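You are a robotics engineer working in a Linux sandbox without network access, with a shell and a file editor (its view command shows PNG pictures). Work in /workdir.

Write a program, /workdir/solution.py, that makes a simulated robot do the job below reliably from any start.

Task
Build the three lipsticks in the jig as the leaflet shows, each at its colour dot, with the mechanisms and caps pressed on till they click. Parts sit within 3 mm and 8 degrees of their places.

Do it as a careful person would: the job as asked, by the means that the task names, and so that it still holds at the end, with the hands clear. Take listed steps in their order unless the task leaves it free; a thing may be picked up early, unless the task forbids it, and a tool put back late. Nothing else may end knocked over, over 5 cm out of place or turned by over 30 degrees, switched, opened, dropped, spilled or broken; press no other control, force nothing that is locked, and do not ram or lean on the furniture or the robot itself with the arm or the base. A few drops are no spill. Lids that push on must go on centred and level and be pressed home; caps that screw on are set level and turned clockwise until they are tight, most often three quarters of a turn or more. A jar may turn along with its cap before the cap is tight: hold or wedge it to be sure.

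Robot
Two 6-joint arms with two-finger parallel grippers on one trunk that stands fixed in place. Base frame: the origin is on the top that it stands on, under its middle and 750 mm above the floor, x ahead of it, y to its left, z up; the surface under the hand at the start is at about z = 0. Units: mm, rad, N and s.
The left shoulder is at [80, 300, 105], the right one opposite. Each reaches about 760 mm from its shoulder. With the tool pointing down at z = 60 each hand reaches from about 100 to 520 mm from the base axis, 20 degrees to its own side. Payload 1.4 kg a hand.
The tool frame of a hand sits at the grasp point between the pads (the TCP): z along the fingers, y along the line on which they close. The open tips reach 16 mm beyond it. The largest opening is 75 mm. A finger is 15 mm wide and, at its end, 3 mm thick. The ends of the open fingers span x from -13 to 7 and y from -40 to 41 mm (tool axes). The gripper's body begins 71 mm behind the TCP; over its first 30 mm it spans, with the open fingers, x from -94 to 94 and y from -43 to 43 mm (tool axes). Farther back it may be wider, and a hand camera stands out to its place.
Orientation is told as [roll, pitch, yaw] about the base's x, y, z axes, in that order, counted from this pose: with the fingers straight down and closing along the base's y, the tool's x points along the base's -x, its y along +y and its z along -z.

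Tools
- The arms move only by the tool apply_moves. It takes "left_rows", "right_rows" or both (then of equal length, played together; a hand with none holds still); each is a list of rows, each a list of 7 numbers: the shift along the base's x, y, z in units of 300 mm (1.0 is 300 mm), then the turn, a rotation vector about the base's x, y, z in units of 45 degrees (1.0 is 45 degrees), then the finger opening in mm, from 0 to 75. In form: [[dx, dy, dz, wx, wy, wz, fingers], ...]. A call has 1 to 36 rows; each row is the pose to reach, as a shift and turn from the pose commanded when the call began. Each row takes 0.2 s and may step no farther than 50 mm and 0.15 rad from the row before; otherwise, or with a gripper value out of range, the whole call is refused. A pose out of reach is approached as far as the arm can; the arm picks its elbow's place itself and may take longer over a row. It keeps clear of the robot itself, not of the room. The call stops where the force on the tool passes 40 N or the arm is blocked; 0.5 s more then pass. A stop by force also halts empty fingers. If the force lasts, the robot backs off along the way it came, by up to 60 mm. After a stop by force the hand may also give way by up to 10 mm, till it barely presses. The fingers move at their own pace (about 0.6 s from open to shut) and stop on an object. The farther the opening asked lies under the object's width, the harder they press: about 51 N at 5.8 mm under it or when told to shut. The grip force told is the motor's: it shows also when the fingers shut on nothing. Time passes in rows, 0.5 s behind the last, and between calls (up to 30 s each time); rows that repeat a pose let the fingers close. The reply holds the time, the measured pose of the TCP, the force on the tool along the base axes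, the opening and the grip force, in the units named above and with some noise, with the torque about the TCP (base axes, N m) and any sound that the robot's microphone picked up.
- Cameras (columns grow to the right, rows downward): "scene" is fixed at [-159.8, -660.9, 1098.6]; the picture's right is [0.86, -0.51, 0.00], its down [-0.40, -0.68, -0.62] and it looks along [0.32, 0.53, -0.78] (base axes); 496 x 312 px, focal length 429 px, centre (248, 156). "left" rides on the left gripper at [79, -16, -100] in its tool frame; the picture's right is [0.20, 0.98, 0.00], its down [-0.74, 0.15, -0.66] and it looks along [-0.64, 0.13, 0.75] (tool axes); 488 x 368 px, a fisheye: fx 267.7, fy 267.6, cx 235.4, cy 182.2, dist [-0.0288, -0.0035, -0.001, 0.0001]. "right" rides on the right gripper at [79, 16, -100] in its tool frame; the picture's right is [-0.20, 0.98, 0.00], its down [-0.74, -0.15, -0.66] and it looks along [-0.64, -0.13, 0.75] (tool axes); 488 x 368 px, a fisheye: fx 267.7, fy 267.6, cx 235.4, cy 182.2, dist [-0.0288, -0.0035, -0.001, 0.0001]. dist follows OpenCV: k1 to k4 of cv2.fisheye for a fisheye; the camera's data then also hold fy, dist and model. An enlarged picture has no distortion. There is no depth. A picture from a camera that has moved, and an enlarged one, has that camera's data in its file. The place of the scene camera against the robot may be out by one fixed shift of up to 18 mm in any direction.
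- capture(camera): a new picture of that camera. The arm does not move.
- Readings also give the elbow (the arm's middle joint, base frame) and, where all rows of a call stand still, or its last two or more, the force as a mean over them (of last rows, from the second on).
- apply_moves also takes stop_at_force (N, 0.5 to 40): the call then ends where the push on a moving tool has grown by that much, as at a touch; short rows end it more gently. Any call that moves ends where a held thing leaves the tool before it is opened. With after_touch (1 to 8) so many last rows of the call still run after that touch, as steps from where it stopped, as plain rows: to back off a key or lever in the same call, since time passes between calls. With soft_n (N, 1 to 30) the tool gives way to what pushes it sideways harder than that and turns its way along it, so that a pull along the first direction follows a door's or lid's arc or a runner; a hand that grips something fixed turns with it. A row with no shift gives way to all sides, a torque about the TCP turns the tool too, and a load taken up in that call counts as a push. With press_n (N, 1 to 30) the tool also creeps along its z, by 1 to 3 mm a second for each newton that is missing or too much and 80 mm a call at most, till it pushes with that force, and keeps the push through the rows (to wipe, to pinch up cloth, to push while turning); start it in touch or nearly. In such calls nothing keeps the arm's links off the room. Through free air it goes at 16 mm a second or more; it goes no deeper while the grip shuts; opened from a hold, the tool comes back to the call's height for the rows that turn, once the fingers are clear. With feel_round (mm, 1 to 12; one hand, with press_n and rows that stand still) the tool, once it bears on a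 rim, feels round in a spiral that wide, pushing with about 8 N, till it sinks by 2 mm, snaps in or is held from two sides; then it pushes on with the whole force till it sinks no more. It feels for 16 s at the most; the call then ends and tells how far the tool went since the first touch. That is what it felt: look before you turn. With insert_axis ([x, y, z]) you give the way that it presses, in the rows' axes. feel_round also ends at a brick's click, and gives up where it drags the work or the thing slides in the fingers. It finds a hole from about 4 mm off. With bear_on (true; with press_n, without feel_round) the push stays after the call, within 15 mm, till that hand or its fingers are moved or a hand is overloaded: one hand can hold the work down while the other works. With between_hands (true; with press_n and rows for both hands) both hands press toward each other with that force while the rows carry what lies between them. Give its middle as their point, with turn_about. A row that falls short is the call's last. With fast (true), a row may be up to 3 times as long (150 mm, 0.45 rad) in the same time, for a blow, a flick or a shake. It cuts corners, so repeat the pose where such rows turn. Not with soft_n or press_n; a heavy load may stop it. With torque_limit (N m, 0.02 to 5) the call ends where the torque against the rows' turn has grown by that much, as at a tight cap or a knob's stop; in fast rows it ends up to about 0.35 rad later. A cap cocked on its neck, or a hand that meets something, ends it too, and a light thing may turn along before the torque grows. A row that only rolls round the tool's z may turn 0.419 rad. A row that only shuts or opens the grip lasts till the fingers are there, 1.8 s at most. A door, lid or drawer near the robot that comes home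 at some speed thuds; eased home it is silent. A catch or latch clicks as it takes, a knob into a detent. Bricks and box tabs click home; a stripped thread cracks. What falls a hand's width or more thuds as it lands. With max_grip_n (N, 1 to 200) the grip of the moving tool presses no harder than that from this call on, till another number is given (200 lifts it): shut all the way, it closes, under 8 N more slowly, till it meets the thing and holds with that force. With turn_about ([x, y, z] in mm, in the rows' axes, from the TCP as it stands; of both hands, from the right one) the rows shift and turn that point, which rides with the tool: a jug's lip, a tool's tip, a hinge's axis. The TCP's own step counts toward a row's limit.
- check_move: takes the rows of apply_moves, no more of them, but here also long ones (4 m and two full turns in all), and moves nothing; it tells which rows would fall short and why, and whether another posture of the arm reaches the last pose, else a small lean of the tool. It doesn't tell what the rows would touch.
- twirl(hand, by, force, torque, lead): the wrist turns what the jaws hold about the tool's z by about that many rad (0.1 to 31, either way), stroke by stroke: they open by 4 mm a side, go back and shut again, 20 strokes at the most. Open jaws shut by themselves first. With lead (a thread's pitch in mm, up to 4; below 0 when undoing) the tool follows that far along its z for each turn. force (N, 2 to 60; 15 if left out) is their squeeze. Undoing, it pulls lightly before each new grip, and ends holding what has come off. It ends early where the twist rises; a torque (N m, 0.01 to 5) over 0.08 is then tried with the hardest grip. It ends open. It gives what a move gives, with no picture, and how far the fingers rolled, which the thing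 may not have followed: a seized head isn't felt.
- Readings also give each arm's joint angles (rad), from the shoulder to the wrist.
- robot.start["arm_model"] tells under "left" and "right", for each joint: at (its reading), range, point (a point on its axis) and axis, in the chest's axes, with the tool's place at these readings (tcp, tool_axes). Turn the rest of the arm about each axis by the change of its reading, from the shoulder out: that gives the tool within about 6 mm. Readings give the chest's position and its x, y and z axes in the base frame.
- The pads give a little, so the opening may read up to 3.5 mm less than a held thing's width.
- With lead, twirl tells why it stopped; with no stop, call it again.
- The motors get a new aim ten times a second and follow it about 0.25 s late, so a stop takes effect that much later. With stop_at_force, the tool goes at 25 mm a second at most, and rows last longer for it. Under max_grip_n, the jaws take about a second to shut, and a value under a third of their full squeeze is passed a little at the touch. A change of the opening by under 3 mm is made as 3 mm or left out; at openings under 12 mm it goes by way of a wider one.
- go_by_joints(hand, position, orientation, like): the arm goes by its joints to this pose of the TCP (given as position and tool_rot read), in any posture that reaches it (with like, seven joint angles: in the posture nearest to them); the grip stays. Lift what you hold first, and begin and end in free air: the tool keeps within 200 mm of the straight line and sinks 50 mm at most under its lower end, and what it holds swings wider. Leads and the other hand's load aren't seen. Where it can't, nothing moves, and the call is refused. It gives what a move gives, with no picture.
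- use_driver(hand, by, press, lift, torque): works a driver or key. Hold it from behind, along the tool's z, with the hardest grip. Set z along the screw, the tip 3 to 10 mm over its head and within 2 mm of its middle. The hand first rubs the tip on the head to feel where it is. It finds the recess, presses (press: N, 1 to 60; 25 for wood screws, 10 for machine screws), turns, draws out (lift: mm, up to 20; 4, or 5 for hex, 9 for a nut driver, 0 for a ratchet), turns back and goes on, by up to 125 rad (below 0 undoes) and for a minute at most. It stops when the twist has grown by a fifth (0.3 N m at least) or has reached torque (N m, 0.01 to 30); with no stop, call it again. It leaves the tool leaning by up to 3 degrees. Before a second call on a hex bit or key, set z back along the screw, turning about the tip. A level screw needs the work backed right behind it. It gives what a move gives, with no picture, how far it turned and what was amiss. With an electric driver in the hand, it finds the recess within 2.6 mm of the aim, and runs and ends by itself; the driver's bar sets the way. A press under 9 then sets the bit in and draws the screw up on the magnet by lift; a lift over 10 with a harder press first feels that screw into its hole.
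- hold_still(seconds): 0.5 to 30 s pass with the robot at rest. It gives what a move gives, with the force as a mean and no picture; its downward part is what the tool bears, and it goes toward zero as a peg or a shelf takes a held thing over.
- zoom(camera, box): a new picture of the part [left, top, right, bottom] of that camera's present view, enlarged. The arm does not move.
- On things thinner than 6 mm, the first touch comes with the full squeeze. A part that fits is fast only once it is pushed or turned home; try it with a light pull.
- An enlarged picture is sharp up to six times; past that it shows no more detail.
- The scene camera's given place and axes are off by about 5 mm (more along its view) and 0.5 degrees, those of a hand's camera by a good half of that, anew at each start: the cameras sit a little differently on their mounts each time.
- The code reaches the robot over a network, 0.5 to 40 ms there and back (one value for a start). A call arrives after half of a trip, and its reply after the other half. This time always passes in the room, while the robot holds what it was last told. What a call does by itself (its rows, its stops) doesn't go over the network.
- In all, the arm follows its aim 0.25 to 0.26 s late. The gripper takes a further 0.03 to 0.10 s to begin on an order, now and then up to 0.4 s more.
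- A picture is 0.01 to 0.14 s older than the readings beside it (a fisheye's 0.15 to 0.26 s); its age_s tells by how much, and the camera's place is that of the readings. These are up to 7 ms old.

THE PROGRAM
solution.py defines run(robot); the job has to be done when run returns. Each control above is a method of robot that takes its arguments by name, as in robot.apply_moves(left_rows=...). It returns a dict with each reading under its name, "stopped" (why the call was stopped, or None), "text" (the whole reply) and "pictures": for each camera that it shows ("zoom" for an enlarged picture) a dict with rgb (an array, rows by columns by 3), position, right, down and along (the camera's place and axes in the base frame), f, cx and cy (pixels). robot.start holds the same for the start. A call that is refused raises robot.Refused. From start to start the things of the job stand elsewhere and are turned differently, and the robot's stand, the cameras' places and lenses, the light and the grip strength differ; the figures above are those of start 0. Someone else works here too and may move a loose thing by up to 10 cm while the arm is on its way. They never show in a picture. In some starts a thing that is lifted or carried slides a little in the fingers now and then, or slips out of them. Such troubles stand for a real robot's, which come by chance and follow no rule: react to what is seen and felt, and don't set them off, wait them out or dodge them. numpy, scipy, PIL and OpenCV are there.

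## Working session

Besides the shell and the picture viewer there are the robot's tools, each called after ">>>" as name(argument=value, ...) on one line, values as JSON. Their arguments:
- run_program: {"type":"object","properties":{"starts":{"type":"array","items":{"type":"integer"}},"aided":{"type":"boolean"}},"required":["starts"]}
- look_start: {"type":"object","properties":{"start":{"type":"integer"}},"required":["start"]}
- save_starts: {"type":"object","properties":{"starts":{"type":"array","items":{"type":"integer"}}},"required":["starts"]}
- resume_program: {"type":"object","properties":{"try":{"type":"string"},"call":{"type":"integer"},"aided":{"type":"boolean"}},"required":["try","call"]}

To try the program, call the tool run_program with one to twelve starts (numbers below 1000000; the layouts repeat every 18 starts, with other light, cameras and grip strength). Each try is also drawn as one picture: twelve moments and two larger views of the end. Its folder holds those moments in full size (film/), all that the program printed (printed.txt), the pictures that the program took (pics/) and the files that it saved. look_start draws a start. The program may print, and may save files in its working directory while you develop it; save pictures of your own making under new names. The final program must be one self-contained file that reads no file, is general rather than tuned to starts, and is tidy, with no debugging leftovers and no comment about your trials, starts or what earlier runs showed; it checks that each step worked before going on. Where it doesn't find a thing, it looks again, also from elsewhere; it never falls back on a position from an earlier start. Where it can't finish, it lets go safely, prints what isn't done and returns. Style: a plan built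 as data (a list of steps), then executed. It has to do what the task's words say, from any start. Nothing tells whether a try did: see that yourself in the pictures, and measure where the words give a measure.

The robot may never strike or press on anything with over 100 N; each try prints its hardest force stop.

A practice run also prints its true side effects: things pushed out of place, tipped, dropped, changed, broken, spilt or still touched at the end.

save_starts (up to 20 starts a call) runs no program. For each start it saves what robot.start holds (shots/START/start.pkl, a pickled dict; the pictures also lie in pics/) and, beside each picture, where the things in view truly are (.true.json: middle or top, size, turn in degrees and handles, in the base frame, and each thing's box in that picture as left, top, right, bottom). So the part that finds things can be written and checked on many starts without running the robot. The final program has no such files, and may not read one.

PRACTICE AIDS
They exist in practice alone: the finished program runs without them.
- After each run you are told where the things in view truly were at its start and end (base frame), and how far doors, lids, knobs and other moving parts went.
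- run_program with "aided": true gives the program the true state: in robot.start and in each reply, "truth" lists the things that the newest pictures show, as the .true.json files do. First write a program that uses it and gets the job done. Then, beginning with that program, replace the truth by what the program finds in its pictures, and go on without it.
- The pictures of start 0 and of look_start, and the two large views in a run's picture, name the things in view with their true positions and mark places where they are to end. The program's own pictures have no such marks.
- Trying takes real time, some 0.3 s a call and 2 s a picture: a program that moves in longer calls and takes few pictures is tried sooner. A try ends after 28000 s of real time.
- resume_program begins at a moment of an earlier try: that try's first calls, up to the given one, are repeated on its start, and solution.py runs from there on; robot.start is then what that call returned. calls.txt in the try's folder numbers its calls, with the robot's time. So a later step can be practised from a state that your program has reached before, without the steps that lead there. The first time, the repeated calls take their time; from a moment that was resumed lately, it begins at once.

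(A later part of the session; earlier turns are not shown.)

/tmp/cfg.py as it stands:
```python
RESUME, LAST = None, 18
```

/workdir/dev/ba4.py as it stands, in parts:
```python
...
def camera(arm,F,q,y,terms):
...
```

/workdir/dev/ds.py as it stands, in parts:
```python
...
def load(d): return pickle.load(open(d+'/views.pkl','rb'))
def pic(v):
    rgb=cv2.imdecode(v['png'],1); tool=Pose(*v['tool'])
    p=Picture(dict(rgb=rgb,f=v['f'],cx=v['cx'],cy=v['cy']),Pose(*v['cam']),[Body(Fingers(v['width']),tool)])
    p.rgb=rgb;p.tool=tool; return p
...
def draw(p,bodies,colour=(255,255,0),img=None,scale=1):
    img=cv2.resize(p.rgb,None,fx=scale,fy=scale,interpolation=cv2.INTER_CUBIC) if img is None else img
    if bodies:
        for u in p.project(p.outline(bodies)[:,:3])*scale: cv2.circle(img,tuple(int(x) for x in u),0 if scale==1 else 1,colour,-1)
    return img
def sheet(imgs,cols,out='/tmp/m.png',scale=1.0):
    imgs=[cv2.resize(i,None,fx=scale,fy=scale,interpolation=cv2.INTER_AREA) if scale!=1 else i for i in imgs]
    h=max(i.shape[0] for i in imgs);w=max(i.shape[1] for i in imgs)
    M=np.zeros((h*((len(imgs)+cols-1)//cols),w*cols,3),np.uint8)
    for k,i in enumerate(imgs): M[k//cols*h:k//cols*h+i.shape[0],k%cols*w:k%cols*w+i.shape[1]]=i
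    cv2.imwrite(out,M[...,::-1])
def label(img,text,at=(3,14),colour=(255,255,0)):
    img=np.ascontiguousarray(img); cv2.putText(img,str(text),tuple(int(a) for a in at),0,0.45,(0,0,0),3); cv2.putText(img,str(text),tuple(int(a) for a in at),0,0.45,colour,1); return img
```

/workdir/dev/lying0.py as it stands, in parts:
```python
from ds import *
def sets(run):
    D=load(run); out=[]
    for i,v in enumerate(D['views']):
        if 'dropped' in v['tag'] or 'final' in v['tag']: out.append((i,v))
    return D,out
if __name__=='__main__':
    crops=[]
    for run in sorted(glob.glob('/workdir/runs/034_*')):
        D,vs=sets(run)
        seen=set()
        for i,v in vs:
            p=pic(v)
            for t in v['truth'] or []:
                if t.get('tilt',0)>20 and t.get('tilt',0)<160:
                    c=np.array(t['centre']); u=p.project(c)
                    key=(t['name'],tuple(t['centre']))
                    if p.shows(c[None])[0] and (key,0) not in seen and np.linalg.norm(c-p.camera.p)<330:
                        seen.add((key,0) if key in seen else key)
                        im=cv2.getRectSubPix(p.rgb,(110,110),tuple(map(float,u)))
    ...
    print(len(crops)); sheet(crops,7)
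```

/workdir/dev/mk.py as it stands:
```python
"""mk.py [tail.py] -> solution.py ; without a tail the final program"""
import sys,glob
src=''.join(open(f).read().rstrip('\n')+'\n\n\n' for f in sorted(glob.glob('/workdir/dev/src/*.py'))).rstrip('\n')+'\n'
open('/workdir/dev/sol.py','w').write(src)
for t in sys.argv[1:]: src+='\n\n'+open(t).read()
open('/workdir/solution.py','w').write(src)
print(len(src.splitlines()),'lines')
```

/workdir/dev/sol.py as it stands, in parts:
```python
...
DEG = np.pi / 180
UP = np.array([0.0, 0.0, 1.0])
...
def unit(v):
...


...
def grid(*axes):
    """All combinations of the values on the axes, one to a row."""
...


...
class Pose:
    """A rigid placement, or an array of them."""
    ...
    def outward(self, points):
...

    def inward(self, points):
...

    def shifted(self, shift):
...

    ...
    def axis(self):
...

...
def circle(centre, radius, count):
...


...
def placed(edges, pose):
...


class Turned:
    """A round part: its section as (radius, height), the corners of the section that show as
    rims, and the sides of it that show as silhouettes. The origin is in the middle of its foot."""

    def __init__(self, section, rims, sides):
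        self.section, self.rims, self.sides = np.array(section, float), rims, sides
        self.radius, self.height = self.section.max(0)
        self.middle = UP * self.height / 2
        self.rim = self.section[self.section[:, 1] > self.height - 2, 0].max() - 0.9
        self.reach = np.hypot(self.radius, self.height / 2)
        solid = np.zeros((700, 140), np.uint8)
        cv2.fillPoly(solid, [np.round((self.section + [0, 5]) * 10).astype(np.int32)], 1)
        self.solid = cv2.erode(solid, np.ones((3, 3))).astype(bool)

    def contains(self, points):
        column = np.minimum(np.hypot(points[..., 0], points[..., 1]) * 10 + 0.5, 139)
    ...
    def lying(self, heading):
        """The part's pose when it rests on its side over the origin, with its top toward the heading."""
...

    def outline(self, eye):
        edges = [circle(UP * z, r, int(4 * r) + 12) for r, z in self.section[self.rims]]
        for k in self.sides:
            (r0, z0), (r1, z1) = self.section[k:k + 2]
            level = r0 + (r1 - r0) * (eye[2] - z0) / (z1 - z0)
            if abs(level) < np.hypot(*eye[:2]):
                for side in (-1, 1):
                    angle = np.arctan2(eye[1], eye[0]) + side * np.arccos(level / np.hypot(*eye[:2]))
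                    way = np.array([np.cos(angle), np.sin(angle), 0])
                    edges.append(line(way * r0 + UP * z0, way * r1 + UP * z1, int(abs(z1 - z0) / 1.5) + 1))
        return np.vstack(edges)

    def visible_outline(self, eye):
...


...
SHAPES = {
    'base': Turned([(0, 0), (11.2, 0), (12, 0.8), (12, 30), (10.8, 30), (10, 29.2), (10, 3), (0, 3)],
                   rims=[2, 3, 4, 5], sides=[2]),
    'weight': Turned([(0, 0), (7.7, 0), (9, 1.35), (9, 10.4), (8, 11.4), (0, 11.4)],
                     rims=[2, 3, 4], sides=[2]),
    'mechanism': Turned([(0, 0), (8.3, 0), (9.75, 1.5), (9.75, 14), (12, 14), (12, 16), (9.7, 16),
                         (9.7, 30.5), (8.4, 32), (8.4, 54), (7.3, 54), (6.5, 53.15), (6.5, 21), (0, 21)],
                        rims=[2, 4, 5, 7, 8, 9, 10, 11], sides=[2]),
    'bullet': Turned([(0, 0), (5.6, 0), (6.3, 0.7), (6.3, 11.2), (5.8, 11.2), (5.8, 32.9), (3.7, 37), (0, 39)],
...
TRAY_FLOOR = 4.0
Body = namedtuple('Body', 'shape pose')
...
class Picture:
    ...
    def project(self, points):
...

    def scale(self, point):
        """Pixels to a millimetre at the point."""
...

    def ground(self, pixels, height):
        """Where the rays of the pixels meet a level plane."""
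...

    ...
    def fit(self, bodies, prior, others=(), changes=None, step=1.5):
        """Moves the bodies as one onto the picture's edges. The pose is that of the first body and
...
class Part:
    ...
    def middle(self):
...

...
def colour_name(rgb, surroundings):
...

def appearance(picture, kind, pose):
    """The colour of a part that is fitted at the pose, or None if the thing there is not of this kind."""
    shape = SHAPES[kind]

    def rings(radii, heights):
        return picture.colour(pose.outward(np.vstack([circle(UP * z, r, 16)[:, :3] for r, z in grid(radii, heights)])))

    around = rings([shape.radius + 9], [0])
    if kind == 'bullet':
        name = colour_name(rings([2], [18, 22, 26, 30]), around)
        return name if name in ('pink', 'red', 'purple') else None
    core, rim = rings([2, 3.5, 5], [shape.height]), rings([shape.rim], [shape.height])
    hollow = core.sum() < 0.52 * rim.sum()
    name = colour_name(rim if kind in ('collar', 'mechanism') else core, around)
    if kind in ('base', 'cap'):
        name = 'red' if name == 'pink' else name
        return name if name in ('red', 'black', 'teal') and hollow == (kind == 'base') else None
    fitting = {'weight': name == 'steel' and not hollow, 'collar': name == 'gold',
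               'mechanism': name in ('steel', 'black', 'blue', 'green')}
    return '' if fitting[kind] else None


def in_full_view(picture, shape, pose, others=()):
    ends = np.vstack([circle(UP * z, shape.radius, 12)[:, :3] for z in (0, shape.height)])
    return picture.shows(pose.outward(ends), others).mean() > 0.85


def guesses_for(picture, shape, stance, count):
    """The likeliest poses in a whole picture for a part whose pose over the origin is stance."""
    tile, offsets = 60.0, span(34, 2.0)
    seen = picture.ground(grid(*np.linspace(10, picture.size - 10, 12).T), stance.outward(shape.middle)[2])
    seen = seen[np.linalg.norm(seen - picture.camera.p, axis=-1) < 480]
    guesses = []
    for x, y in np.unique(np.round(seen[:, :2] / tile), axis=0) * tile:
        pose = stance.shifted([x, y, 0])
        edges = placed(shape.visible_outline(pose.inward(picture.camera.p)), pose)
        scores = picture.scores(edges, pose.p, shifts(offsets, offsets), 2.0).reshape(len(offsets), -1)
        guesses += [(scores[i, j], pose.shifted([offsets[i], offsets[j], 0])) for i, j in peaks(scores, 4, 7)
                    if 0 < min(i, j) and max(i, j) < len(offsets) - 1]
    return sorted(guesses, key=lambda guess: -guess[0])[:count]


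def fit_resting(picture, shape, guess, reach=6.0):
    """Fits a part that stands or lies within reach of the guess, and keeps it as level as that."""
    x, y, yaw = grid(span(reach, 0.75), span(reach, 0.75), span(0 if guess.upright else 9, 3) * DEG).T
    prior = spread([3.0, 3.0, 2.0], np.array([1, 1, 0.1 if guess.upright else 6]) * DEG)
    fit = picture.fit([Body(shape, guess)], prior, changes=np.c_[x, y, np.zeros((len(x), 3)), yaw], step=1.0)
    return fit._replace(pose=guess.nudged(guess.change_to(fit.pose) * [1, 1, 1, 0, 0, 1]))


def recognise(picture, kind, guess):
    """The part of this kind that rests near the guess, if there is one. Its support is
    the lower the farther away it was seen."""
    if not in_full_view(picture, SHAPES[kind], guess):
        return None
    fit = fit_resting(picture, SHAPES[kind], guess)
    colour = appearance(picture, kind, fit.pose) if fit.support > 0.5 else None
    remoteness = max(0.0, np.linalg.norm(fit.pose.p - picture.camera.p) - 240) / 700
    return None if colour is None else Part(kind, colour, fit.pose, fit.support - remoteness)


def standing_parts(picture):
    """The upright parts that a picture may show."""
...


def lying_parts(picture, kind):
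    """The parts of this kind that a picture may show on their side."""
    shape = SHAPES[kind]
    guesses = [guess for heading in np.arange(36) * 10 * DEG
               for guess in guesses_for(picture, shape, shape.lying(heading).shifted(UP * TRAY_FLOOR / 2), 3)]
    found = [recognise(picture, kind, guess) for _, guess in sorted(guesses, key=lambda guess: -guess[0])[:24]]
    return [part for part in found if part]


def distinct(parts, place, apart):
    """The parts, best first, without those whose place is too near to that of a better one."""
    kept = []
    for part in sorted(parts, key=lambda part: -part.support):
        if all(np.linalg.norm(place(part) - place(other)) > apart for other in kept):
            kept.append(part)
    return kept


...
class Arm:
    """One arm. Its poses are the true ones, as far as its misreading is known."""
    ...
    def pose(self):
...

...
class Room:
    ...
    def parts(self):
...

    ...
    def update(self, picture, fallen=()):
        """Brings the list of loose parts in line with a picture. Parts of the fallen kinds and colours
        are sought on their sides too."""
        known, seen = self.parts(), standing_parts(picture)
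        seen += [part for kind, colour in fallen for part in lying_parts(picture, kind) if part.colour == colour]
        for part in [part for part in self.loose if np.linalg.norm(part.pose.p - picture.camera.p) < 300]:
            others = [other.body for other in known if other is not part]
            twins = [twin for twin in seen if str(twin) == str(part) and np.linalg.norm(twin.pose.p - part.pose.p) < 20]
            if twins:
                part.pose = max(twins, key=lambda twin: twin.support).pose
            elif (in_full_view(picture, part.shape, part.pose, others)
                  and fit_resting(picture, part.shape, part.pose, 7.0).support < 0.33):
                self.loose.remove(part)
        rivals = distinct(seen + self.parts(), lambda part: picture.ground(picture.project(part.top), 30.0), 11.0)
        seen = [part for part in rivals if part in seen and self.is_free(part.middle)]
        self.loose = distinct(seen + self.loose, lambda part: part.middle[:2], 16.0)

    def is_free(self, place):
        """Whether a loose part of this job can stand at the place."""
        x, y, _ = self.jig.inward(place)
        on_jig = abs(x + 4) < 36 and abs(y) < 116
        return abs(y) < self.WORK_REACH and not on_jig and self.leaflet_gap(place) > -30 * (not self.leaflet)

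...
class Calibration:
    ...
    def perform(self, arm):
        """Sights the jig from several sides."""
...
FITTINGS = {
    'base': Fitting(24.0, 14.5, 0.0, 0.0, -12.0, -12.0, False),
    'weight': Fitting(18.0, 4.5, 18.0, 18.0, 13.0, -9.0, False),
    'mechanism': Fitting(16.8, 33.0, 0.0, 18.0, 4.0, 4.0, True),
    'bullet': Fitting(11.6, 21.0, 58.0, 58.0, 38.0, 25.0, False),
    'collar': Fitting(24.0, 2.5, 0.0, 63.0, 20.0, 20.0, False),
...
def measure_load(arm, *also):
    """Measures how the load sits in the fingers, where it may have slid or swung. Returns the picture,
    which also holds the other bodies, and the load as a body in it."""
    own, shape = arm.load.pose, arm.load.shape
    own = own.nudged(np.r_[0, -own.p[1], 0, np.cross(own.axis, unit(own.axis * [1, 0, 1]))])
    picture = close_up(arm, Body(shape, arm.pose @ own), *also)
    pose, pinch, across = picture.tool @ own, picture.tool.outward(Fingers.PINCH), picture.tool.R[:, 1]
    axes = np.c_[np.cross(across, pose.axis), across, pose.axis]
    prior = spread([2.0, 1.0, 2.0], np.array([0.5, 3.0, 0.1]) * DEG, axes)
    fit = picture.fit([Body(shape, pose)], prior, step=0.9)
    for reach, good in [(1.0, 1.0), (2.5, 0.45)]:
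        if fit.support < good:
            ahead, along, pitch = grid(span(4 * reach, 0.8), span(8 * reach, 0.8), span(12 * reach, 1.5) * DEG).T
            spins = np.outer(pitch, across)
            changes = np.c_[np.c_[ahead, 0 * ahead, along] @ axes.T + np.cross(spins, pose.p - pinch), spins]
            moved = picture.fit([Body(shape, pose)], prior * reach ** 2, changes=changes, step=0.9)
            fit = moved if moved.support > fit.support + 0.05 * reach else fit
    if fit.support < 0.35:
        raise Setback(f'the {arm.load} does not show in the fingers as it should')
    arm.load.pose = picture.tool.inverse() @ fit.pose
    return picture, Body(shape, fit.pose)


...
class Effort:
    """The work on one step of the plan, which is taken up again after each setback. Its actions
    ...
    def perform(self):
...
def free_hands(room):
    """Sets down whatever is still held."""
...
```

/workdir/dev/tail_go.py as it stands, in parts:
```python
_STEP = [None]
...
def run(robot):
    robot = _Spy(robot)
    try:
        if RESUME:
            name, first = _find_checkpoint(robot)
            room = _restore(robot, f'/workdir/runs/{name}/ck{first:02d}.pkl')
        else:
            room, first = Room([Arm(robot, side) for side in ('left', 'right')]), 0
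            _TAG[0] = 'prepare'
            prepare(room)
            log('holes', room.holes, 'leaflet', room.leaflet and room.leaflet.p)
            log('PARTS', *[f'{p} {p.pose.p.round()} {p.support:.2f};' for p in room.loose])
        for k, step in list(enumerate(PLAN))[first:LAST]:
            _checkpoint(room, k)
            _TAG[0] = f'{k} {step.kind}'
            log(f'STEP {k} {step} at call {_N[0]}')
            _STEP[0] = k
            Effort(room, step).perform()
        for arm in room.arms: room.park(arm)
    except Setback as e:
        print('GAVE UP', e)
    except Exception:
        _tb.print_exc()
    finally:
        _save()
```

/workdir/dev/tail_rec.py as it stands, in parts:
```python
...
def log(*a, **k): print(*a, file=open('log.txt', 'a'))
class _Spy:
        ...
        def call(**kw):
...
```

View /tmp/m.png

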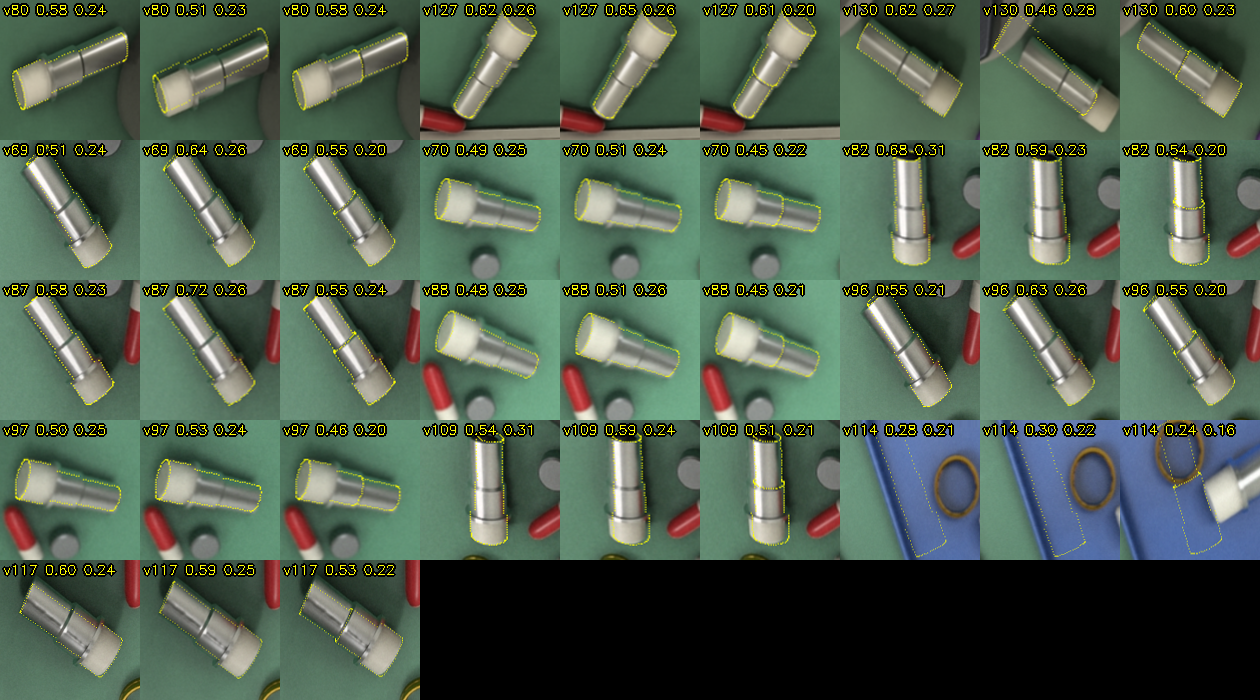

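```bash
cd /workdir/dev && export OMP_NUM_THREADS=1 OPENBLAS_NUM_THREADS=1 && python - <<'E'
def sub(f,a,b):
    s=open(f).read(); assert s.count(a)==1,(f,a,s.count(a)); open(f,'w').write(s.replace(a,b))
f='src/20_shapes.py'
sub(f,'''    rims, and the sides of it that show as silhouettes. The origin is in the middle of its foot."""

    def __init__(self, section, rims, sides):
        self.section, self.rims, self.sides = np.array(section, float), rims, sides
''','''    rims, and the sides of it that show as silhouettes. The origin is in the middle of its foot.
    A polished part on its side mirrors the table, and shows only as a narrower gleam."""

    def __init__(self, section, rims, sides, gleam=None):
        self.section, self.rims, self.sides, self.gleam = np.array(section, float), rims, sides, gleam
''')
sub(f,'''    def outline(self, eye):
        edges = [circle(UP * z, r, int(4''','''    def seen_at(self, pose):
        return Body(self if pose.upright or not self.gleam else self.gleam, pose)

    def outline(self, eye):
        edges = [circle(UP * z, r, int(4''')
sub(f,'''rims=[2, 4, 5, 7, 8, 9, 10, 11], sides=[2]),''','''rims=[2, 4, 5, 7, 8, 9, 10, 11], sides=[2],
                        gleam=Turned([(0, 0), (9.75, 0), (9.75, 14), (7.6, 14), (7.6, 31), (6.5, 31), (6.5, 54),
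                                      (0, 54)], rims=[1, 6], sides=[1, 3, 5])),''')
f='src/35_parts.py'
s=open(f).read()
a=s.index('def appearance('); b=s.index('def in_full_view')
s=s[:a]+'''def rings(picture, pose, radii, heights):
    """The colour on circles round a part's axis."""
    return picture.colour(pose.outward(np.vstack([circle(UP * z, r, 16)[:, :3] for r, z in grid(radii, heights)])))


def shell_colour(name):
    name = 'red' if name == 'pink' else name
    return name if name in ('red', 'black', 'teal') else None


def colour_standing(picture, kind, pose):
    """The colour of a part that stands at the pose, or None if the thing there is not of this kind."""
    shape = SHAPES[kind]
    around = rings(picture, pose, [shape.radius + 9], [0])
    if kind == 'bullet':
        name = colour_name(rings(picture, pose, [2], [18, 22, 26, 30]), around)
        return name if name in ('pink', 'red', 'purple') else None
    core, rim = (rings(picture, pose, radii, [shape.height]) for radii in ([2, 3.5, 5], [shape.rim]))
    hollow = core.sum() < 0.52 * rim.sum()
    name = colour_name(rim if kind in ('collar', 'mechanism') else core, around)
    if kind in ('base', 'cap'):
        return shell_colour(name) if hollow == (kind == 'base') else None
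    fitting = {'weight': name == 'steel' and not hollow, 'collar': name == 'gold',
               'mechanism': name in ('steel', 'black', 'blue', 'green')}
    return '' if fitting[kind] else None


def colour_lying(picture, kind, pose):
    """The same for a part on its side; None also if it may lie the other way round. That is told
    by the white foot of a bullet or mechanism, and by the dark opening of a base or cap."""
    shape, eye = SHAPES[kind], pose.inward(picture.camera.p)
    around = picture.colour(circle(pose.outward(shape.middle), shape.reach + 9, 24)[:, :3])
    facing = pose @ Pose(0.7 * shape.radius * unit(eye * [1, 1, 0]))
    foot, flank = (rings(picture, facing, [0.3 * shape.radius], np.multiply(shares, shape.height))
                   for shares in ([0.1, 0.15, 0.2], [0.45, 0.55, 0.65, 0.75]))
    name, white = colour_name(flank, around), colour_name(foot, around) == 'steel'
    if kind in ('base', 'cap'):
        end = shape.height * (eye[2] > 0)
        slant = unit(eye - UP * end)[2] * np.sign(eye[2])
        hollow = rings(picture, pose, [2, 4, 6], [end]).sum() < 0.6 * flank.sum()
        return shell_colour(name) if slant > 0.2 and hollow == ((end > 0) == (kind == 'base')) else None
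    if kind == 'bullet':
        return name if white and name in ('pink', 'red', 'purple') else None
    stands_out = colour_name(around, around) != 'steel'
    return '' if (name == 'gold' if kind == 'collar' else name == 'steel' and white and stands_out) else None


'''+s[b:]
open(f,'w').write(s)
sub(f,'''        pose = stance.shifted([x, y, 0])
        edges = placed(shape.visible_outline(pose.inward(picture.camera.p)), pose)
''','''        seen_as, pose = shape.seen_at(stance.shifted([x, y, 0]))
        edges = placed(seen_as.visible_outline(pose.inward(picture.camera.p)), pose)
''')
sub(f,"picture.fit([Body(shape, guess)], prior, changes","picture.fit([shape.seen_at(guess)], prior, changes")
sub(f,'''    colour = appearance(picture, kind, fit.pose) if fit.support > 0.5 else None
''','''    colour_of, least = (colour_standing, 0.5) if guess.upright else (colour_lying, 0.47)
    colour = colour_of(picture, kind, fit.pose) if fit.support > least else None
''')
s=open(f).read()
a=s.index('def lying_parts('); b=s.index('def distinct')
s=s[:a]+'''def lying_parts(picture, kind, colour):
    """The parts of this kind and colour that a picture may show on their side."""
    shape = SHAPES[kind]
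    guesses = [guess for heading in np.arange(30) * 12 * DEG
               for guess in guesses_for(picture, shape, shape.lying(heading).shifted(UP * TRAY_FLOOR / 2), 12)
               if colour_lying(picture, kind, guess[1]) == colour]
    found = [recognise(picture, kind, guess) for _, guess in sorted(guesses, key=lambda guess: -guess[0])[:10]]
    return [part for part in found if part and part.colour == colour]


'''+s[b:]
open(f,'w').write(s)
f='src/50_room.py'
sub(f,"for part in lying_parts(picture, kind) if part.colour == colour]","for part in lying_parts(picture, kind, colour)]")
sub(f,'''        rivals = distinct(seen + self.parts(), lambda part: picture.ground(picture.project(part.top), 30.0), 11.0)
''','''        rivals = distinct(seen + self.parts(), lambda part: picture.ground(picture.project(part.top), 30.0), 11.0)
        rivals = distinct(rivals, lambda part: picture.ground(picture.project(part.middle), 15.0), 8.0)
''')
f='src/70_handling.py'
sub(f,"    fit = picture.fit([Body(shape, pose)], prior, step=0.9)","    fit = picture.fit([shape.seen_at(pose)], prior, step=0.9)")
sub(f,"moved = picture.fit([Body(shape, pose)], prior","moved = picture.fit([shape.seen_at(pose)], prior")
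E
python mk.py >/dev/null; cp ../dev/sol.py /tmp/x.py; cat > lying5.py <<'E'
from lying0 import *
import time
from multiprocessing import Pool
runs=sorted(glob.glob('/workdir/runs/034_*'))
DS={r:load(r) for r in runs}
def work(a):
    run,i,names=a; p=pic(DS[run]['views'][i]); t=time.process_time()
    st=standing_parts(p); ly=[x for k,c in names for x in lying_parts(p,k,c)]
    r=distinct(st+ly, lambda part: p.ground(p.project(part.top), 30.0), 11.0)
    r=distinct(r, lambda part: p.ground(p.project(part.middle), 15.0), 8.0)
    r=distinct(r, lambda part: part.middle[:2], 16.0)
    return [(run,i,str(x),x.kind,x.pose.p,x.pose.R,x.support) for x in r if not x.pose.upright],(time.process_time()-t)/len(names)
if __name__=='__main__':
    jobs=[]
    for run in runs:
        for i,v in enumerate(DS[run]['views']):
            if 'dropped' in v['tag']:
                w=v['tag'].split()[2:]; jobs.append((run,i,[(w[-1],w[0] if len(w)>1 else '')]))
            elif 'final' in v['tag']: jobs.append((run,i,[('mechanism',''),('weight',''),('bullet','red')]))
    out=Pool(2).map(work,jobs,1)
    pickle.dump([x for o,t in out for x in o],open('/tmp/ly5.pkl','wb')); print(np.mean([t for o,t in out]))
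    crops=[]
    for run,i,name,kind,pp,R,sup in [x for o,t in out for x in o]:
        p=pic(DS[run]['views'][i]);shape=SHAPES[kind];pose=Pose(pp,R);m=pose.outward(shape.middle)
        im=draw(p,[shape.seen_at(pose)]);cv2.circle(im,tuple(int(x) for x in p.project(pose.p)),3,(255,0,255),-1);u=p.project(m);w=int(p.scale(m)*75)
        im=cv2.resize(cv2.getRectSubPix(im,(w,w),tuple(map(float,u))),(126,126),interpolation=cv2.INTER_CUBIC)
        label(im,f'{run[-1]}v{i} {sup:.2f}');crops.append(label(im,name,(3,122)))
    print(len(crops));sheet(crops,10)
E
time timeout 570 python lying5.py
```

```text
8.359608605634147
48
real	9m28.653s
user	18m33.778s
sys	0m7.222s
```

View /tmp/m.png

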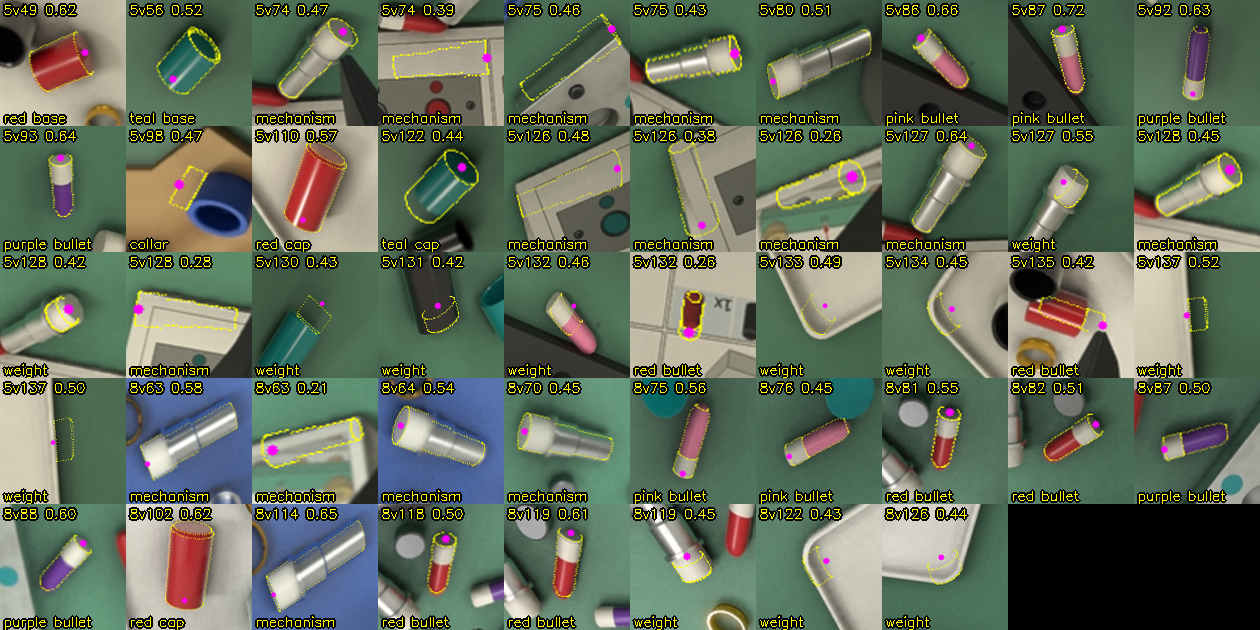

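```bash
cd /workdir/dev && export OMP_NUM_THREADS=1 OPENBLAS_NUM_THREADS=1 && cat > ed.py <<'E'
def sub(f,a,b):
    import glob
    f=glob.glob(f'/workdir/dev/src/{f}*.py')[0] if '/' not in f else f
    s=open(f).read(); assert s.count(a)==1,(f,a,s.count(a)); open(f,'w').write(s.replace(a,b))
def block(f,start,end,new):
    import glob
    f=glob.glob(f'/workdir/dev/src/{f}*.py')[0]
    s=open(f).read(); assert s.count(start)==1,(start,s.count(start)); a=s.index(start); b=s.index(end,a+1) if end else len(s); open(f,'w').write(s[:a]+new+s[b:])
E
python - <<'E'
from ed import *
block('35','def colour_lying','def in_full_view','''def flank(picture, shape, pose, shares=(0.45, 0.55, 0.65, 0.75)):
    """The colour of a part's side that faces the camera, at these shares of its height."""
    facing = pose @ Pose(0.7 * shape.radius * unit(pose.inward(picture.camera.p) * [1, 1, 0]))
    return rings(picture, facing, [0.3 * shape.radius], np.multiply(shares, shape.height))


def colour_lying(picture, kind, pose):
    """The colour of a part that lies at the pose, or None if the thing there is not of this kind."""
    shape = SHAPES[kind]
    around = picture.colour(circle(pose.outward(shape.middle), shape.reach + 9, 24)[:, :3])
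    name = colour_name(flank(picture, shape, pose), around)
    if kind in ('base', 'cap'):
        return shell_colour(name)
    if colour_name(flank(picture, shape, pose, (0.1, 0.15, 0.2)), around) != 'steel':
        return None
    if kind == 'bullet':
        return name if name in ('pink', 'red', 'purple') else None
    return '' if name == 'steel' != colour_name(around, around) else None


def right_way_round(picture, part):
    """Whether a lying base or cap shows one of its ends, and that is open or closed as it should be."""
    eye = part.pose.inward(picture.camera.p)
    top = eye[2] > 0
    slant = unit(eye - UP * top * part.shape.height)[2] * np.sign(eye[2])
    core = rings(picture, part.pose, [2, 4, 6], [top * part.shape.height])
    hollow = core.sum() < 0.6 * flank(picture, part.shape, part.pose).sum()
    return slant > 0.2 and hollow == (top == (part.kind == 'base'))


''')
block('35','def lying_parts','def distinct','''def lying_parts(picture, kind, colour):
    """The parts of this kind and colour that a picture may show on their side. Squat parts settle flat."""
    shape = SHAPES[kind]
    if shape.height < 2 * shape.radius:
        return []
    guesses = [guess for heading in np.arange(30) * 12 * DEG
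               for guess in guesses_for(picture, shape, shape.lying(heading).shifted(UP * TRAY_FLOOR / 2), 12)
               if colour_lying(picture, kind, guess[1]) == colour]
    found = [recognise(picture, kind, guess) for _, guess in sorted(guesses, key=lambda guess: -guess[0])[:16]]
    return [part for part in found
            if part and part.colour == colour and (kind not in ('base', 'cap') or right_way_round(picture, part))]


''')
sub('50',"on_jig = abs(x + 4) < 36 and abs(y) < 116","on_jig = abs(x + 4) < 37.5 and abs(y) < 117.5")
s=open('lying5.py').read()
s=s.replace("jobs.append((run,i,[(w[-1],w[0] if len(w)>1 else '')]))","w[-1] in('cap','base') and jobs.append((run,i,[(w[-1],w[0])]))").replace("jobs.append((run,i,[('mechanism',''),('weight',''),('bullet','red')]))","jobs.append((run,i,[('cap','black')]))")
open('lying5.py','w').write(s)
E
python mk.py; time timeout 570 python lying5.py
```

```text
1656 lines
7.177117718139999
5
real	3m2.522s
user	6m0.216s
sys	0m0.592s
```

View /tmp/m.png

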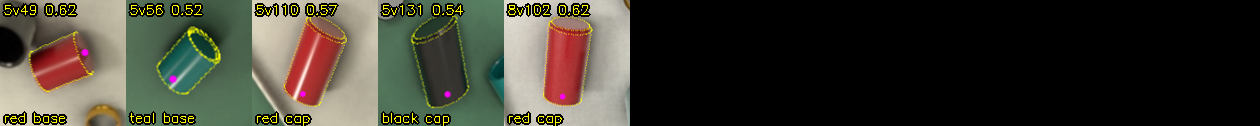

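```bash
cd /workdir/dev && export OMP_NUM_THREADS=1 OPENBLAS_NUM_THREADS=1 && python - <<'E'
from ds import *
D=load('/workdir/runs/034_start105');p=pic(D['views'][116]);kind='cap';shape=SHAPES[kind]
gs=[g for h in np.arange(30)*12*DEG for g in guesses_for(p,shape,shape.lying(h).shifted(UP*2),12)]
for s,g in sorted(gs,key=lambda g:-g[0]):
    m=g.outward(shape.middle)
    if np.linalg.norm(m[:2]-[184,-33])<12:
        f=fit_resting(p,shape,g)
        print(round(s,2),m.round(),g.axis.round(2),colour_lying(p,kind,g),round(f.support,2),f.pose.axis.round(2),colour_lying(p,kind,f.pose),right_way_round(p,Part(kind,'',f.pose)),flank(p,shape,f.pose),p.colour(circle(m,shape.reach+9,24)[:,:3]))
E
```

```text
0.23 [182. -32.  14.] [-0.5  -0.87  0.  ] None 0.61 [-0.44 -0.9   0.  ] None True [0.25 0.24 0.22] [0.29 0.38 0.3 ]
0.21 [182. -32.  14.] [-0.5  -0.87  0.  ] None 0.61 [-0.44 -0.9   0.  ] None True [0.25 0.24 0.22] [0.29 0.38 0.3 ]
0.21 [182. -32.  14.] [0.5  0.87 0.  ] None 0.5 [0.43 0.9  0.  ] None False [0.2  0.2  0.18] [0.29 0.38 0.3 ]
0.2 [182. -32.  14.] [0.5  0.87 0.  ] None 0.5 [0.43 0.9  0.  ] None False [0.2  0.2  0.18] [0.29 0.38 0.3 ]
0.2 [180. -32.  14.] [-0.31 -0.95  0.  ] None 0.6 [-0.44 -0.9   0.  ] None True [0.25 0.24 0.22] [0.3  0.4  0.31]
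0.18 [180. -32.  14.] [-0.31 -0.95  0.  ] None 0.6 [-0.44 -0.9   0.  ] None True [0.25 0.24 0.22] [0.3  0.4  0.31]
0.17 [180. -30.  14.] [0.31 0.95 0.  ] black 0.52 [0.43 0.9  0.  ] None False [0.21 0.21 0.19] [0.29 0.39 0.31]
0.16 [180. -28.  14.] [0.67 0.74 0.  ] black 0.21 [0.77 0.64 0.  ] black False [0.11 0.12 0.1 ] [0.3  0.4  0.31]
0.16 [182. -30.  14.] [0.31 0.95 0.  ] black 0.52 [0.43 0.9  0.  ] None False [0.21 0.21 0.19] [0.29 0.38 0.31]
0.15 [184. -26.  14.] [0.67 0.74 0.  ] black 0.23 [0.63 0.77 0.  ] black False [0.13 0.13 0.11] [0.28 0.38 0.29]
0.15 [180. -30.  14.] [-0.67 -0.74  0.  ] black 0.49 [-0.47 -0.88  0.  ] None True [0.24 0.23 0.21] [0.29 0.39 0.31]
0.14 [176. -30.  14.] [-0.67 -0.74  0.  ] black 0.49 [-0.47 -0.88  0.  ] None True [0.24 0.24 0.21] [0.29 0.4  0.31]
0.14 [186. -24.  14.] [-0.91  0.41  0.  ] black 0.26 [-0.91  0.41  0.  ] black True [0.14 0.14 0.13] [0.27 0.38 0.29]
```

```bash
cd /workdir/dev && export OMP_NUM_THREADS=1 OPENBLAS_NUM_THREADS=1 && python - <<'E'
from ed import *
sub('35','''    name = colour_name(flank(picture, shape, pose), around)
    if kind in ('base', 'cap'):
        return shell_colour(name)
''','''    if kind in ('base', 'cap'):
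        return shell_colour(colour_name(flank(picture, shape, pose), np.maximum(around, 0.6)))
    name = colour_name(flank(picture, shape, pose), around)
''')
E
cat > tail_drop.py <<'E'
# ---- development only: lose the load on purpose. DROPS = {step: 'low' | 'mid' | 'jig'}
_armed = {}
_plain_send = Arm.send
def _dropping_send(self, changes, **options):
    import sys
    k = _STEP[0]
    if self.load and k in DROPS and k not in _armed:
        names = [f.name for f in _tb.extract_stack()]
        mode = DROPS[k]
        if (mode == 'low' and 'rise' in names) or (mode == 'mid' and 'swing_over' in names and 'rise' not in names) or (mode == 'jig' and 'hover' in names) or (mode == 'push' and 'bear_down' in names):
            _armed[k] = 1
            n = {'low': 1, 'mid': max(1, len(changes) // 2), 'jig': 1, 'push': 0}[mode]
            changes = list(changes[:n]) + [changes[n - 1] if n else np.zeros(6)] * 4
            rows = self.rows(changes)
            for r in rows[f'{self.side}_rows'][n:]: r[6] = FITTINGS[self.load.kind].width + 12
            self.reply = self.call('apply_moves', **rows)
            log('DROPPED', self.load, mode, self.pose.p.round()); print('dropped', self.load, mode)
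            return _plain_send(self, np.zeros((3, 6)))
    return _plain_send(self, changes, **options)
Arm.send = _dropping_send
E
cat > resd.py <<'E'
"""resd.py last drops [run:step ...]"""
import sys,re,os
L=[]
for a in sys.argv[3:]:
    n,k=a.split(':');c=int(re.search(rf'STEP {k} .* at call (\d+)',open(f'/workdir/runs/{n}/log.txt').read())[1]);L.append((n,int(k),c))
open('/tmp/cfg.py','w').write(f'RESUME, LAST, DROPS = {L or None}, {sys.argv[1]}, {sys.argv[2]}\n');print(L)
os.system('cd /workdir; python dev/mk.py dev/tail_rec.py /tmp/cfg.py dev/tail_go.py dev/tail_drop.py')
E
python - <<'E'
s=open('/workdir/dev/tail_go.py').read()
s=s.replace("""            Effort(room, step).perform()
""","""            if step.dot in dead: continue
            try: Effort(room, step).perform()
            except Setback as e:
                print('GAVE UP', e); dead.add(step.dot); free_hands(room)
""").replace("    robot = _Spy(robot)\n","    robot, dead = _Spy(robot), set()\n")
open('/workdir/dev/tail_go.py','w').write(s)
E
python resd.py 18 '{2:"low",4:"mid",6:"low",9:"low",13:"jig",15:"low"}'
```

```text
1802 lines
[]
```

>>> run_program(starts=[110,111,112], aided=true)

```text
start 110: the program ran to its end; ended at 2842 s after 1346 calls; force stops 0; side effects: lip bullet is still touched; picture: runs/035_start110/film.png
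truly, at the start (base frame, mm): red lipstick base middle [197.0, 145.0, 19.0], turned -78.0 degrees; steel weight middle [253.0, -254.0, 10.0], turned -81.0 degrees; pink dummy bullet middle [419.0, -45.0, 20.0], turned 131.0 degrees; gold collar middle [256.0, 157.0, 9.0], turned -78.0 degrees; black lipstick base middle [209.0, 90.0, 19.0], turned -78.0 degrees; steel weight middle [261.0, -309.0, 10.0], turned -81.0 degrees; gold collar middle [312.0, -245.0, 9.0], turned -81.0 degrees; teal lipstick base middle [186.0, 200.0, 19.0], turned -78.0 degrees; steel weight middle [269.0, -364.0, 10.0], turned -81.0 degrees; purple dummy bullet middle [334.0, -102.0, 20.0], turned 76.0 degrees; gold collar middle [329.0, -355.0, 9.0], turned -81.0 degrees; silver mechanism middle [371.0, -236.0, 31.0], turned -81.0 degrees; red lipstick cap middle [326.0, 115.0, 24.0], turned -78.0 degrees; silver mechanism middle [380.0, -291.0, 31.0], turned -81.0 degrees; black lipstick cap middle [303.0, 224.0, 24.0], turned -78.0 degrees; silver mechanism middle [388.0, -346.0, 31.0], turned -81.0 degrees
truly, at the end (base frame, mm): pink dummy bullet middle [253.0, 392.0, 425.0], turned -130.0 degrees; gold collar middle [256.0, 157.0, 9.0], turned -78.0 degrees; silver mechanism middle [324.0, -227.0, 15.0], turned -113.0 degrees; red lipstick cap middle [326.0, 115.0, 24.0], turned -78.0 degrees; black lipstick cap middle [303.0, 224.0, 24.0], turned -78.0 degrees; teal lipstick cap middle [315.0, 169.0, 24.0], turned -78.0 degrees; blue nest middle [260.0, -496.0, 21.0], turned -90.0 degrees; yellow die spring middle [384.0, -494.0, 39.0], turned -90.0 degrees; brass thumb nut middle [322.0, -494.0, 17.0], turned -90.0 degrees; blue parts tray middle [320.0, -300.0, 6.0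], turned -81.0 degrees; yellow die spring middle [384.0, -552.0, 39.0], turned -90.0 degrees; brass thumb nut middle [322.0, -552.0, 17.0], turned -90.0 degrees
base is not between the fingers
[2 base] setback: the teal base is not between the fingers
dropped weight mid
[4 weight] setback: the weight is not between the fingers
[4 weight] setback: the weight is not between the fingers
[5 weight] setback: the weight is nowhere to be seen
[5 weight] setback: the weight is nowhere to be seen
GAVE UP the weight is nowhere to be seen
dropped mechanism low
[6 mechanism] setback: the mechanism is not between the fingers
[6 mechanism] setback: the mechanism is not between the fingers
dropped pink bullet low
[9 bullet] setback: the pink bullet is not between the fingers
[9 bullet] setback: the pink bullet is not between the fingers
[9 bullet] setback: the right arm stays 9 mm short of its goal
[9 bullet] setback: the right arm stays 11 mm short of its goal
[9 bullet] setback: the right arm stays 9 mm short of its goal
[9 bullet] setback: the right arm stays 9 mm short of its goal
[9 bullet] setback: the right arm stays 9 mm short of its goal
[9 bullet] setback: the right arm stays 9 mm short of its goal
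[9 bullet] setback: the right arm stays 9 mm short of its goal
[9 bullet] setback: the pink bullet is not where it was seen
[9 bullet] setback: the pink bullet is not where it was seen
[9 bullet] setback: the right arm stays 9 mm short of its goal
[9 bullet] setback: the pink bullet sits in the fingers so that it cannot be put in its place
[9 bullet] setback: the pink bullet sits in the fingers so that it cannot be put in its place
[9 bullet] setback: the pink bullet sits in the fingers so that it cannot be put in its place
GAVE UP the pink bullet sits in the fingers so that it cannot be put in its place
[9 bullet] setback: there is no free spot for the pink bullet
[9 bullet] setback: there is no free spot for the pink bullet
[9 bullet] setback: there is no free spot for the pink bullet
[10 bullet] setback: the pink bullet sits in the fingers so that it cannot be put in its place
[10 bullet] setback: the pink bullet sits in the fingers so that it cannot be put in its place
[10 bullet] setback: the pink bullet sits in the fingers so that it cannot be put in its place
[10 bullet] setback: there is no free spot for the pink bullet
[10 bullet] setback: there is no free spot for the pink bullet
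GAVE UP there is no free spot for the pink bullet
[10 bullet] setback: there is no free spot for the pink bullet
[10 bullet] setback: there is no free spot for the pink bullet
[10 bullet] setback: there is no free spot for the pink bullet

start 111: the program ran to its end; ended at 2560 s after 1341 calls; force stops 0; side effects: none; picture: runs/035_start111/film.png
truly, at the start (base frame, mm): red lipstick base middle [254.0, 389.0, 19.0], turned -119.0 degrees; steel weight middle [273.0, -141.0, 10.0], turned -91.0 degrees; pink dummy bullet middle [344.0, 104.0, 20.0], turned -123.0 degrees; gold collar middle [307.0, 361.0, 9.0], turned -119.0 degrees; black lipstick base middle [227.0, 340.0, 19.0], turned -119.0 degrees; steel weight middle [272.0, -196.0, 10.0], turned -91.0 degrees; red dummy bullet middle [340.0, -42.0, 20.0], turned 135.0 degrees; gold collar middle [333.0, -141.0, 9.0], turned -91.0 degrees; teal lipstick base middle [281.0, 439.0, 19.0], turned -119.0 degrees; steel weight middle [271.0, -252.0, 10.0], turned -91.0 degrees; purple dummy bullet middle [296.0, -39.0, 20.0], turned 135.0 degrees; gold collar middle [331.0, -253.0, 9.0], turned -91.0 degrees; silver mechanism middle [393.0, -142.0, 31.0], turned -91.0 degrees; red lipstick cap middle [332.0, 283.0, 24.0], turned -119.0 degrees; silver mechanism middle [392.0, -198.0, 31.0], turned -91.0 degrees; black lipstick cap middle [386.0, 381.0, 24.0], turned -119.0 degrees
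truly, at the end (base frame, mm): red lipstick base middle [280.0, 145.0, 25.0], turned -178.0 degrees; pink dummy bullet middle [190.0, 171.0, 6.0], turned 137.0 degrees; gold collar middle [280.0, 79.0, 45.0], turned -167.0 degrees; black lipstick base middle [279.0, 80.0, 23.0], turned -144.0 degrees; steel weight middle [247.0, -60.0, 9.0], turned -107.0 degrees; gold collar middle [332.0, -141.0, 9.0], turned -91.0 degrees; teal lipstick base middle [279.0, 14.0, 23.0], turned 2.0 degrees; purple dummy bullet middle [296.0, -39.0, 20.0], turned 135.0 degrees; gold collar middle [331.0, -253.0, 9.0], turned -91.0 degrees; silver mechanism middle [392.0, -142.0, 31.0], turned -91.0 degrees; red lipstick cap middle [329.0, 286.0, 24.0], turned -120.0 degrees; black lipstick cap middle [279.0, 80.0, 69.0], turned 178.0 degrees; silver mechanism middle [279.0, 80.0, 51.0], turned -44.0 degrees; teal lipstick cap middle [357.0, 335.0, 24.0], turned -120.0 degrees; blue nest middle [260.0, -346.0, 21.0], turned -90.0 degrees; yellow die spring middle [384.0, -402.0, 39.0], turned -90.0 degrees
dropped teal base low
[2 base] setback: the teal base is not between the fingers
[2 base] setback: the teal base is not between the fingers
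dropped weight mid
[4 weight] setback: the weight is not between the fingers
[4 weight] setback: the weight is not between the fingers
[5 weight] setback: the weight is nowhere to be seen
[5 weight] setback: the weight is nowhere to be seen
GAVE UP the weight is nowhere to be seen
dropped mechanism low
[6 mechanism] setback: the mechanism is not between the fingers
[6 mechanism] setback: the mechanism is not between the fingers
dropped pink bullet low
[9 bullet] setback: the pink bullet is not between the fingers
[9 bullet] setback: the pink bullet is not between the fingers
[9 bullet] setback: the pink bullet is not where it was seen
[9 bullet] setback: the pink bullet does not go home
[9 bullet] setback: the pink bullet does not go home
[9 bullet] setback: the pink bullet does not go home
[9 bullet] setback: the left arm stays 9 mm short of its goal
[9 bullet] setback: the pink bullet is not where it was seen
[9 bullet] setback: the seat does not show as it should
[9 bullet] setback: the seat does not show as it should
[9 bullet] setback: the seat does not show as it should
[9 bullet] setback: the left arm stays 10 mm short of its goal
[9 bullet] setback: the left arm stays 10 mm short of its goal
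GAVE UP the left arm stays 10 mm short of its goal
dropped collar jig
[13 collar] setback: the collar is not between the fingers
[13 collar] setback: the collar is not between the fingers

start 112: the program ran to its end; ended at 893 s after 674 calls; force stops 1, the hardest at 40 N; side effects: none; picture: runs/035_start112/film.png
truly, at the start (base frame, mm): red lipstick base middle [219.0, 220.0, 19.0], turned -92.0 degrees; steel weight middle [255.0, -262.0, 10.0], turned -91.0 degrees; pink dummy bullet middle [234.0, -113.0, 20.0], turned 61.0 degrees; gold collar middle [279.0, 219.0, 9.0], turned -92.0 degrees; black lipstick base middle [217.0, 164.0, 19.0], turned -92.0 degrees; steel weight middle [254.0, -318.0, 10.0], turned -91.0 degrees; red dummy bullet middle [423.0, 49.0, 20.0], turned -78.0 degrees; gold collar middle [315.0, -263.0, 9.0], turned -91.0 degrees; steel weight middle [253.0, -374.0, 10.0], turned -91.0 degrees; purple dummy bullet middle [144.0, -296.0, 20.0], turned 27.0 degrees; gold collar middle [313.0, -375.0, 9.0], turned -91.0 degrees; silver mechanism middle [375.0, -264.0, 31.0], turned -91.0 degrees; red lipstick cap middle [337.0, 161.0, 24.0], turned -92.0 degrees; silver mechanism middle [374.0, -320.0, 31.0], turned -91.0 degrees; black lipstick cap middle [340.0, 273.0, 24.0], turned -92.0 degrees; silver mechanism middle [373.0, -376.0, 31.0], turned -91.0 degrees
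truly, at the end (base frame, mm): red lipstick base middle [279.0, -4.0, 23.0], turned -75.0 degrees; steel weight middle [280.0, -135.0, 17.0], turned -60.0 degrees; gold collar middle [279.0, 219.0, 9.0], turned -92.0 degrees; black lipstick base middle [279.0, -70.0, 23.0], turned -134.0 degrees; red dummy bullet middle [279.0, -70.0, 65.0], turned -113.0 degrees; teal lipstick base middle [279.0, -136.0, 23.0], turned -158.0 degrees; purple dummy bullet middle [144.0, -296.0, 20.0], turned 27.0 degrees; gold collar middle [278.0, -70.0, 45.0], turned -12.0 degrees; silver mechanism middle [279.0, -70.0, 51.0], turned 48.0 degrees; red lipstick cap middle [279.0, -4.0, 69.0], turned -127.0 degrees; silver mechanism middle [343.0, -265.0, 15.0], turned -161.0 degrees; black lipstick cap middle [279.0, -70.0, 69.0], turned -142.0 degrees; teal lipstick cap middle [339.0, 217.0, 24.0], turned -92.0 degrees; blue nest middle [260.0, -496.0, 21.0], turned -90.0 degrees; yellow die spring middle [384.0, -494.0, 39.0], turned -90.0 degrees; brass thumb nut middle [322.0, -494.0, 17.0], turned -90.0 degrees
dropped teal base low
[2 base] setback: the teal base is not between the fingers
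[2 base] setback: the teal base is not between the fingers
[2 base] setback: the teal base is not where it was seen
dropped weight mid
[4 weight] setback: the weight is not between the fingers
[4 weight] setback: the weight is not between the fingers
[5 weight] setback: the fingers did not close on the weight
dropped mechanism low
[6 mechanism] setback: the mechanism is not between the fingers
[6 mechanism] setback: the mechanism is not between the fingers
[8 mechanism] setback: neither arm can get at the mechanism
[8 mechanism] setback: neither arm can get at the mechanism
GAVE UP neither arm can get at the mechanism
dropped pink bullet low
[9 bullet] setback: the pink bullet is not between the fingers
[9 bullet] setback: the pink bullet is not between the fingers
dropped collar jig
[13 collar] setback: the collar is not between the fingers
[13 collar] setback: the collar is not between the fingers
dropped red cap low
[15 cap] setback: the red cap is not between the fingers
[15 cap] setback: the red cap is not between the fingers
```

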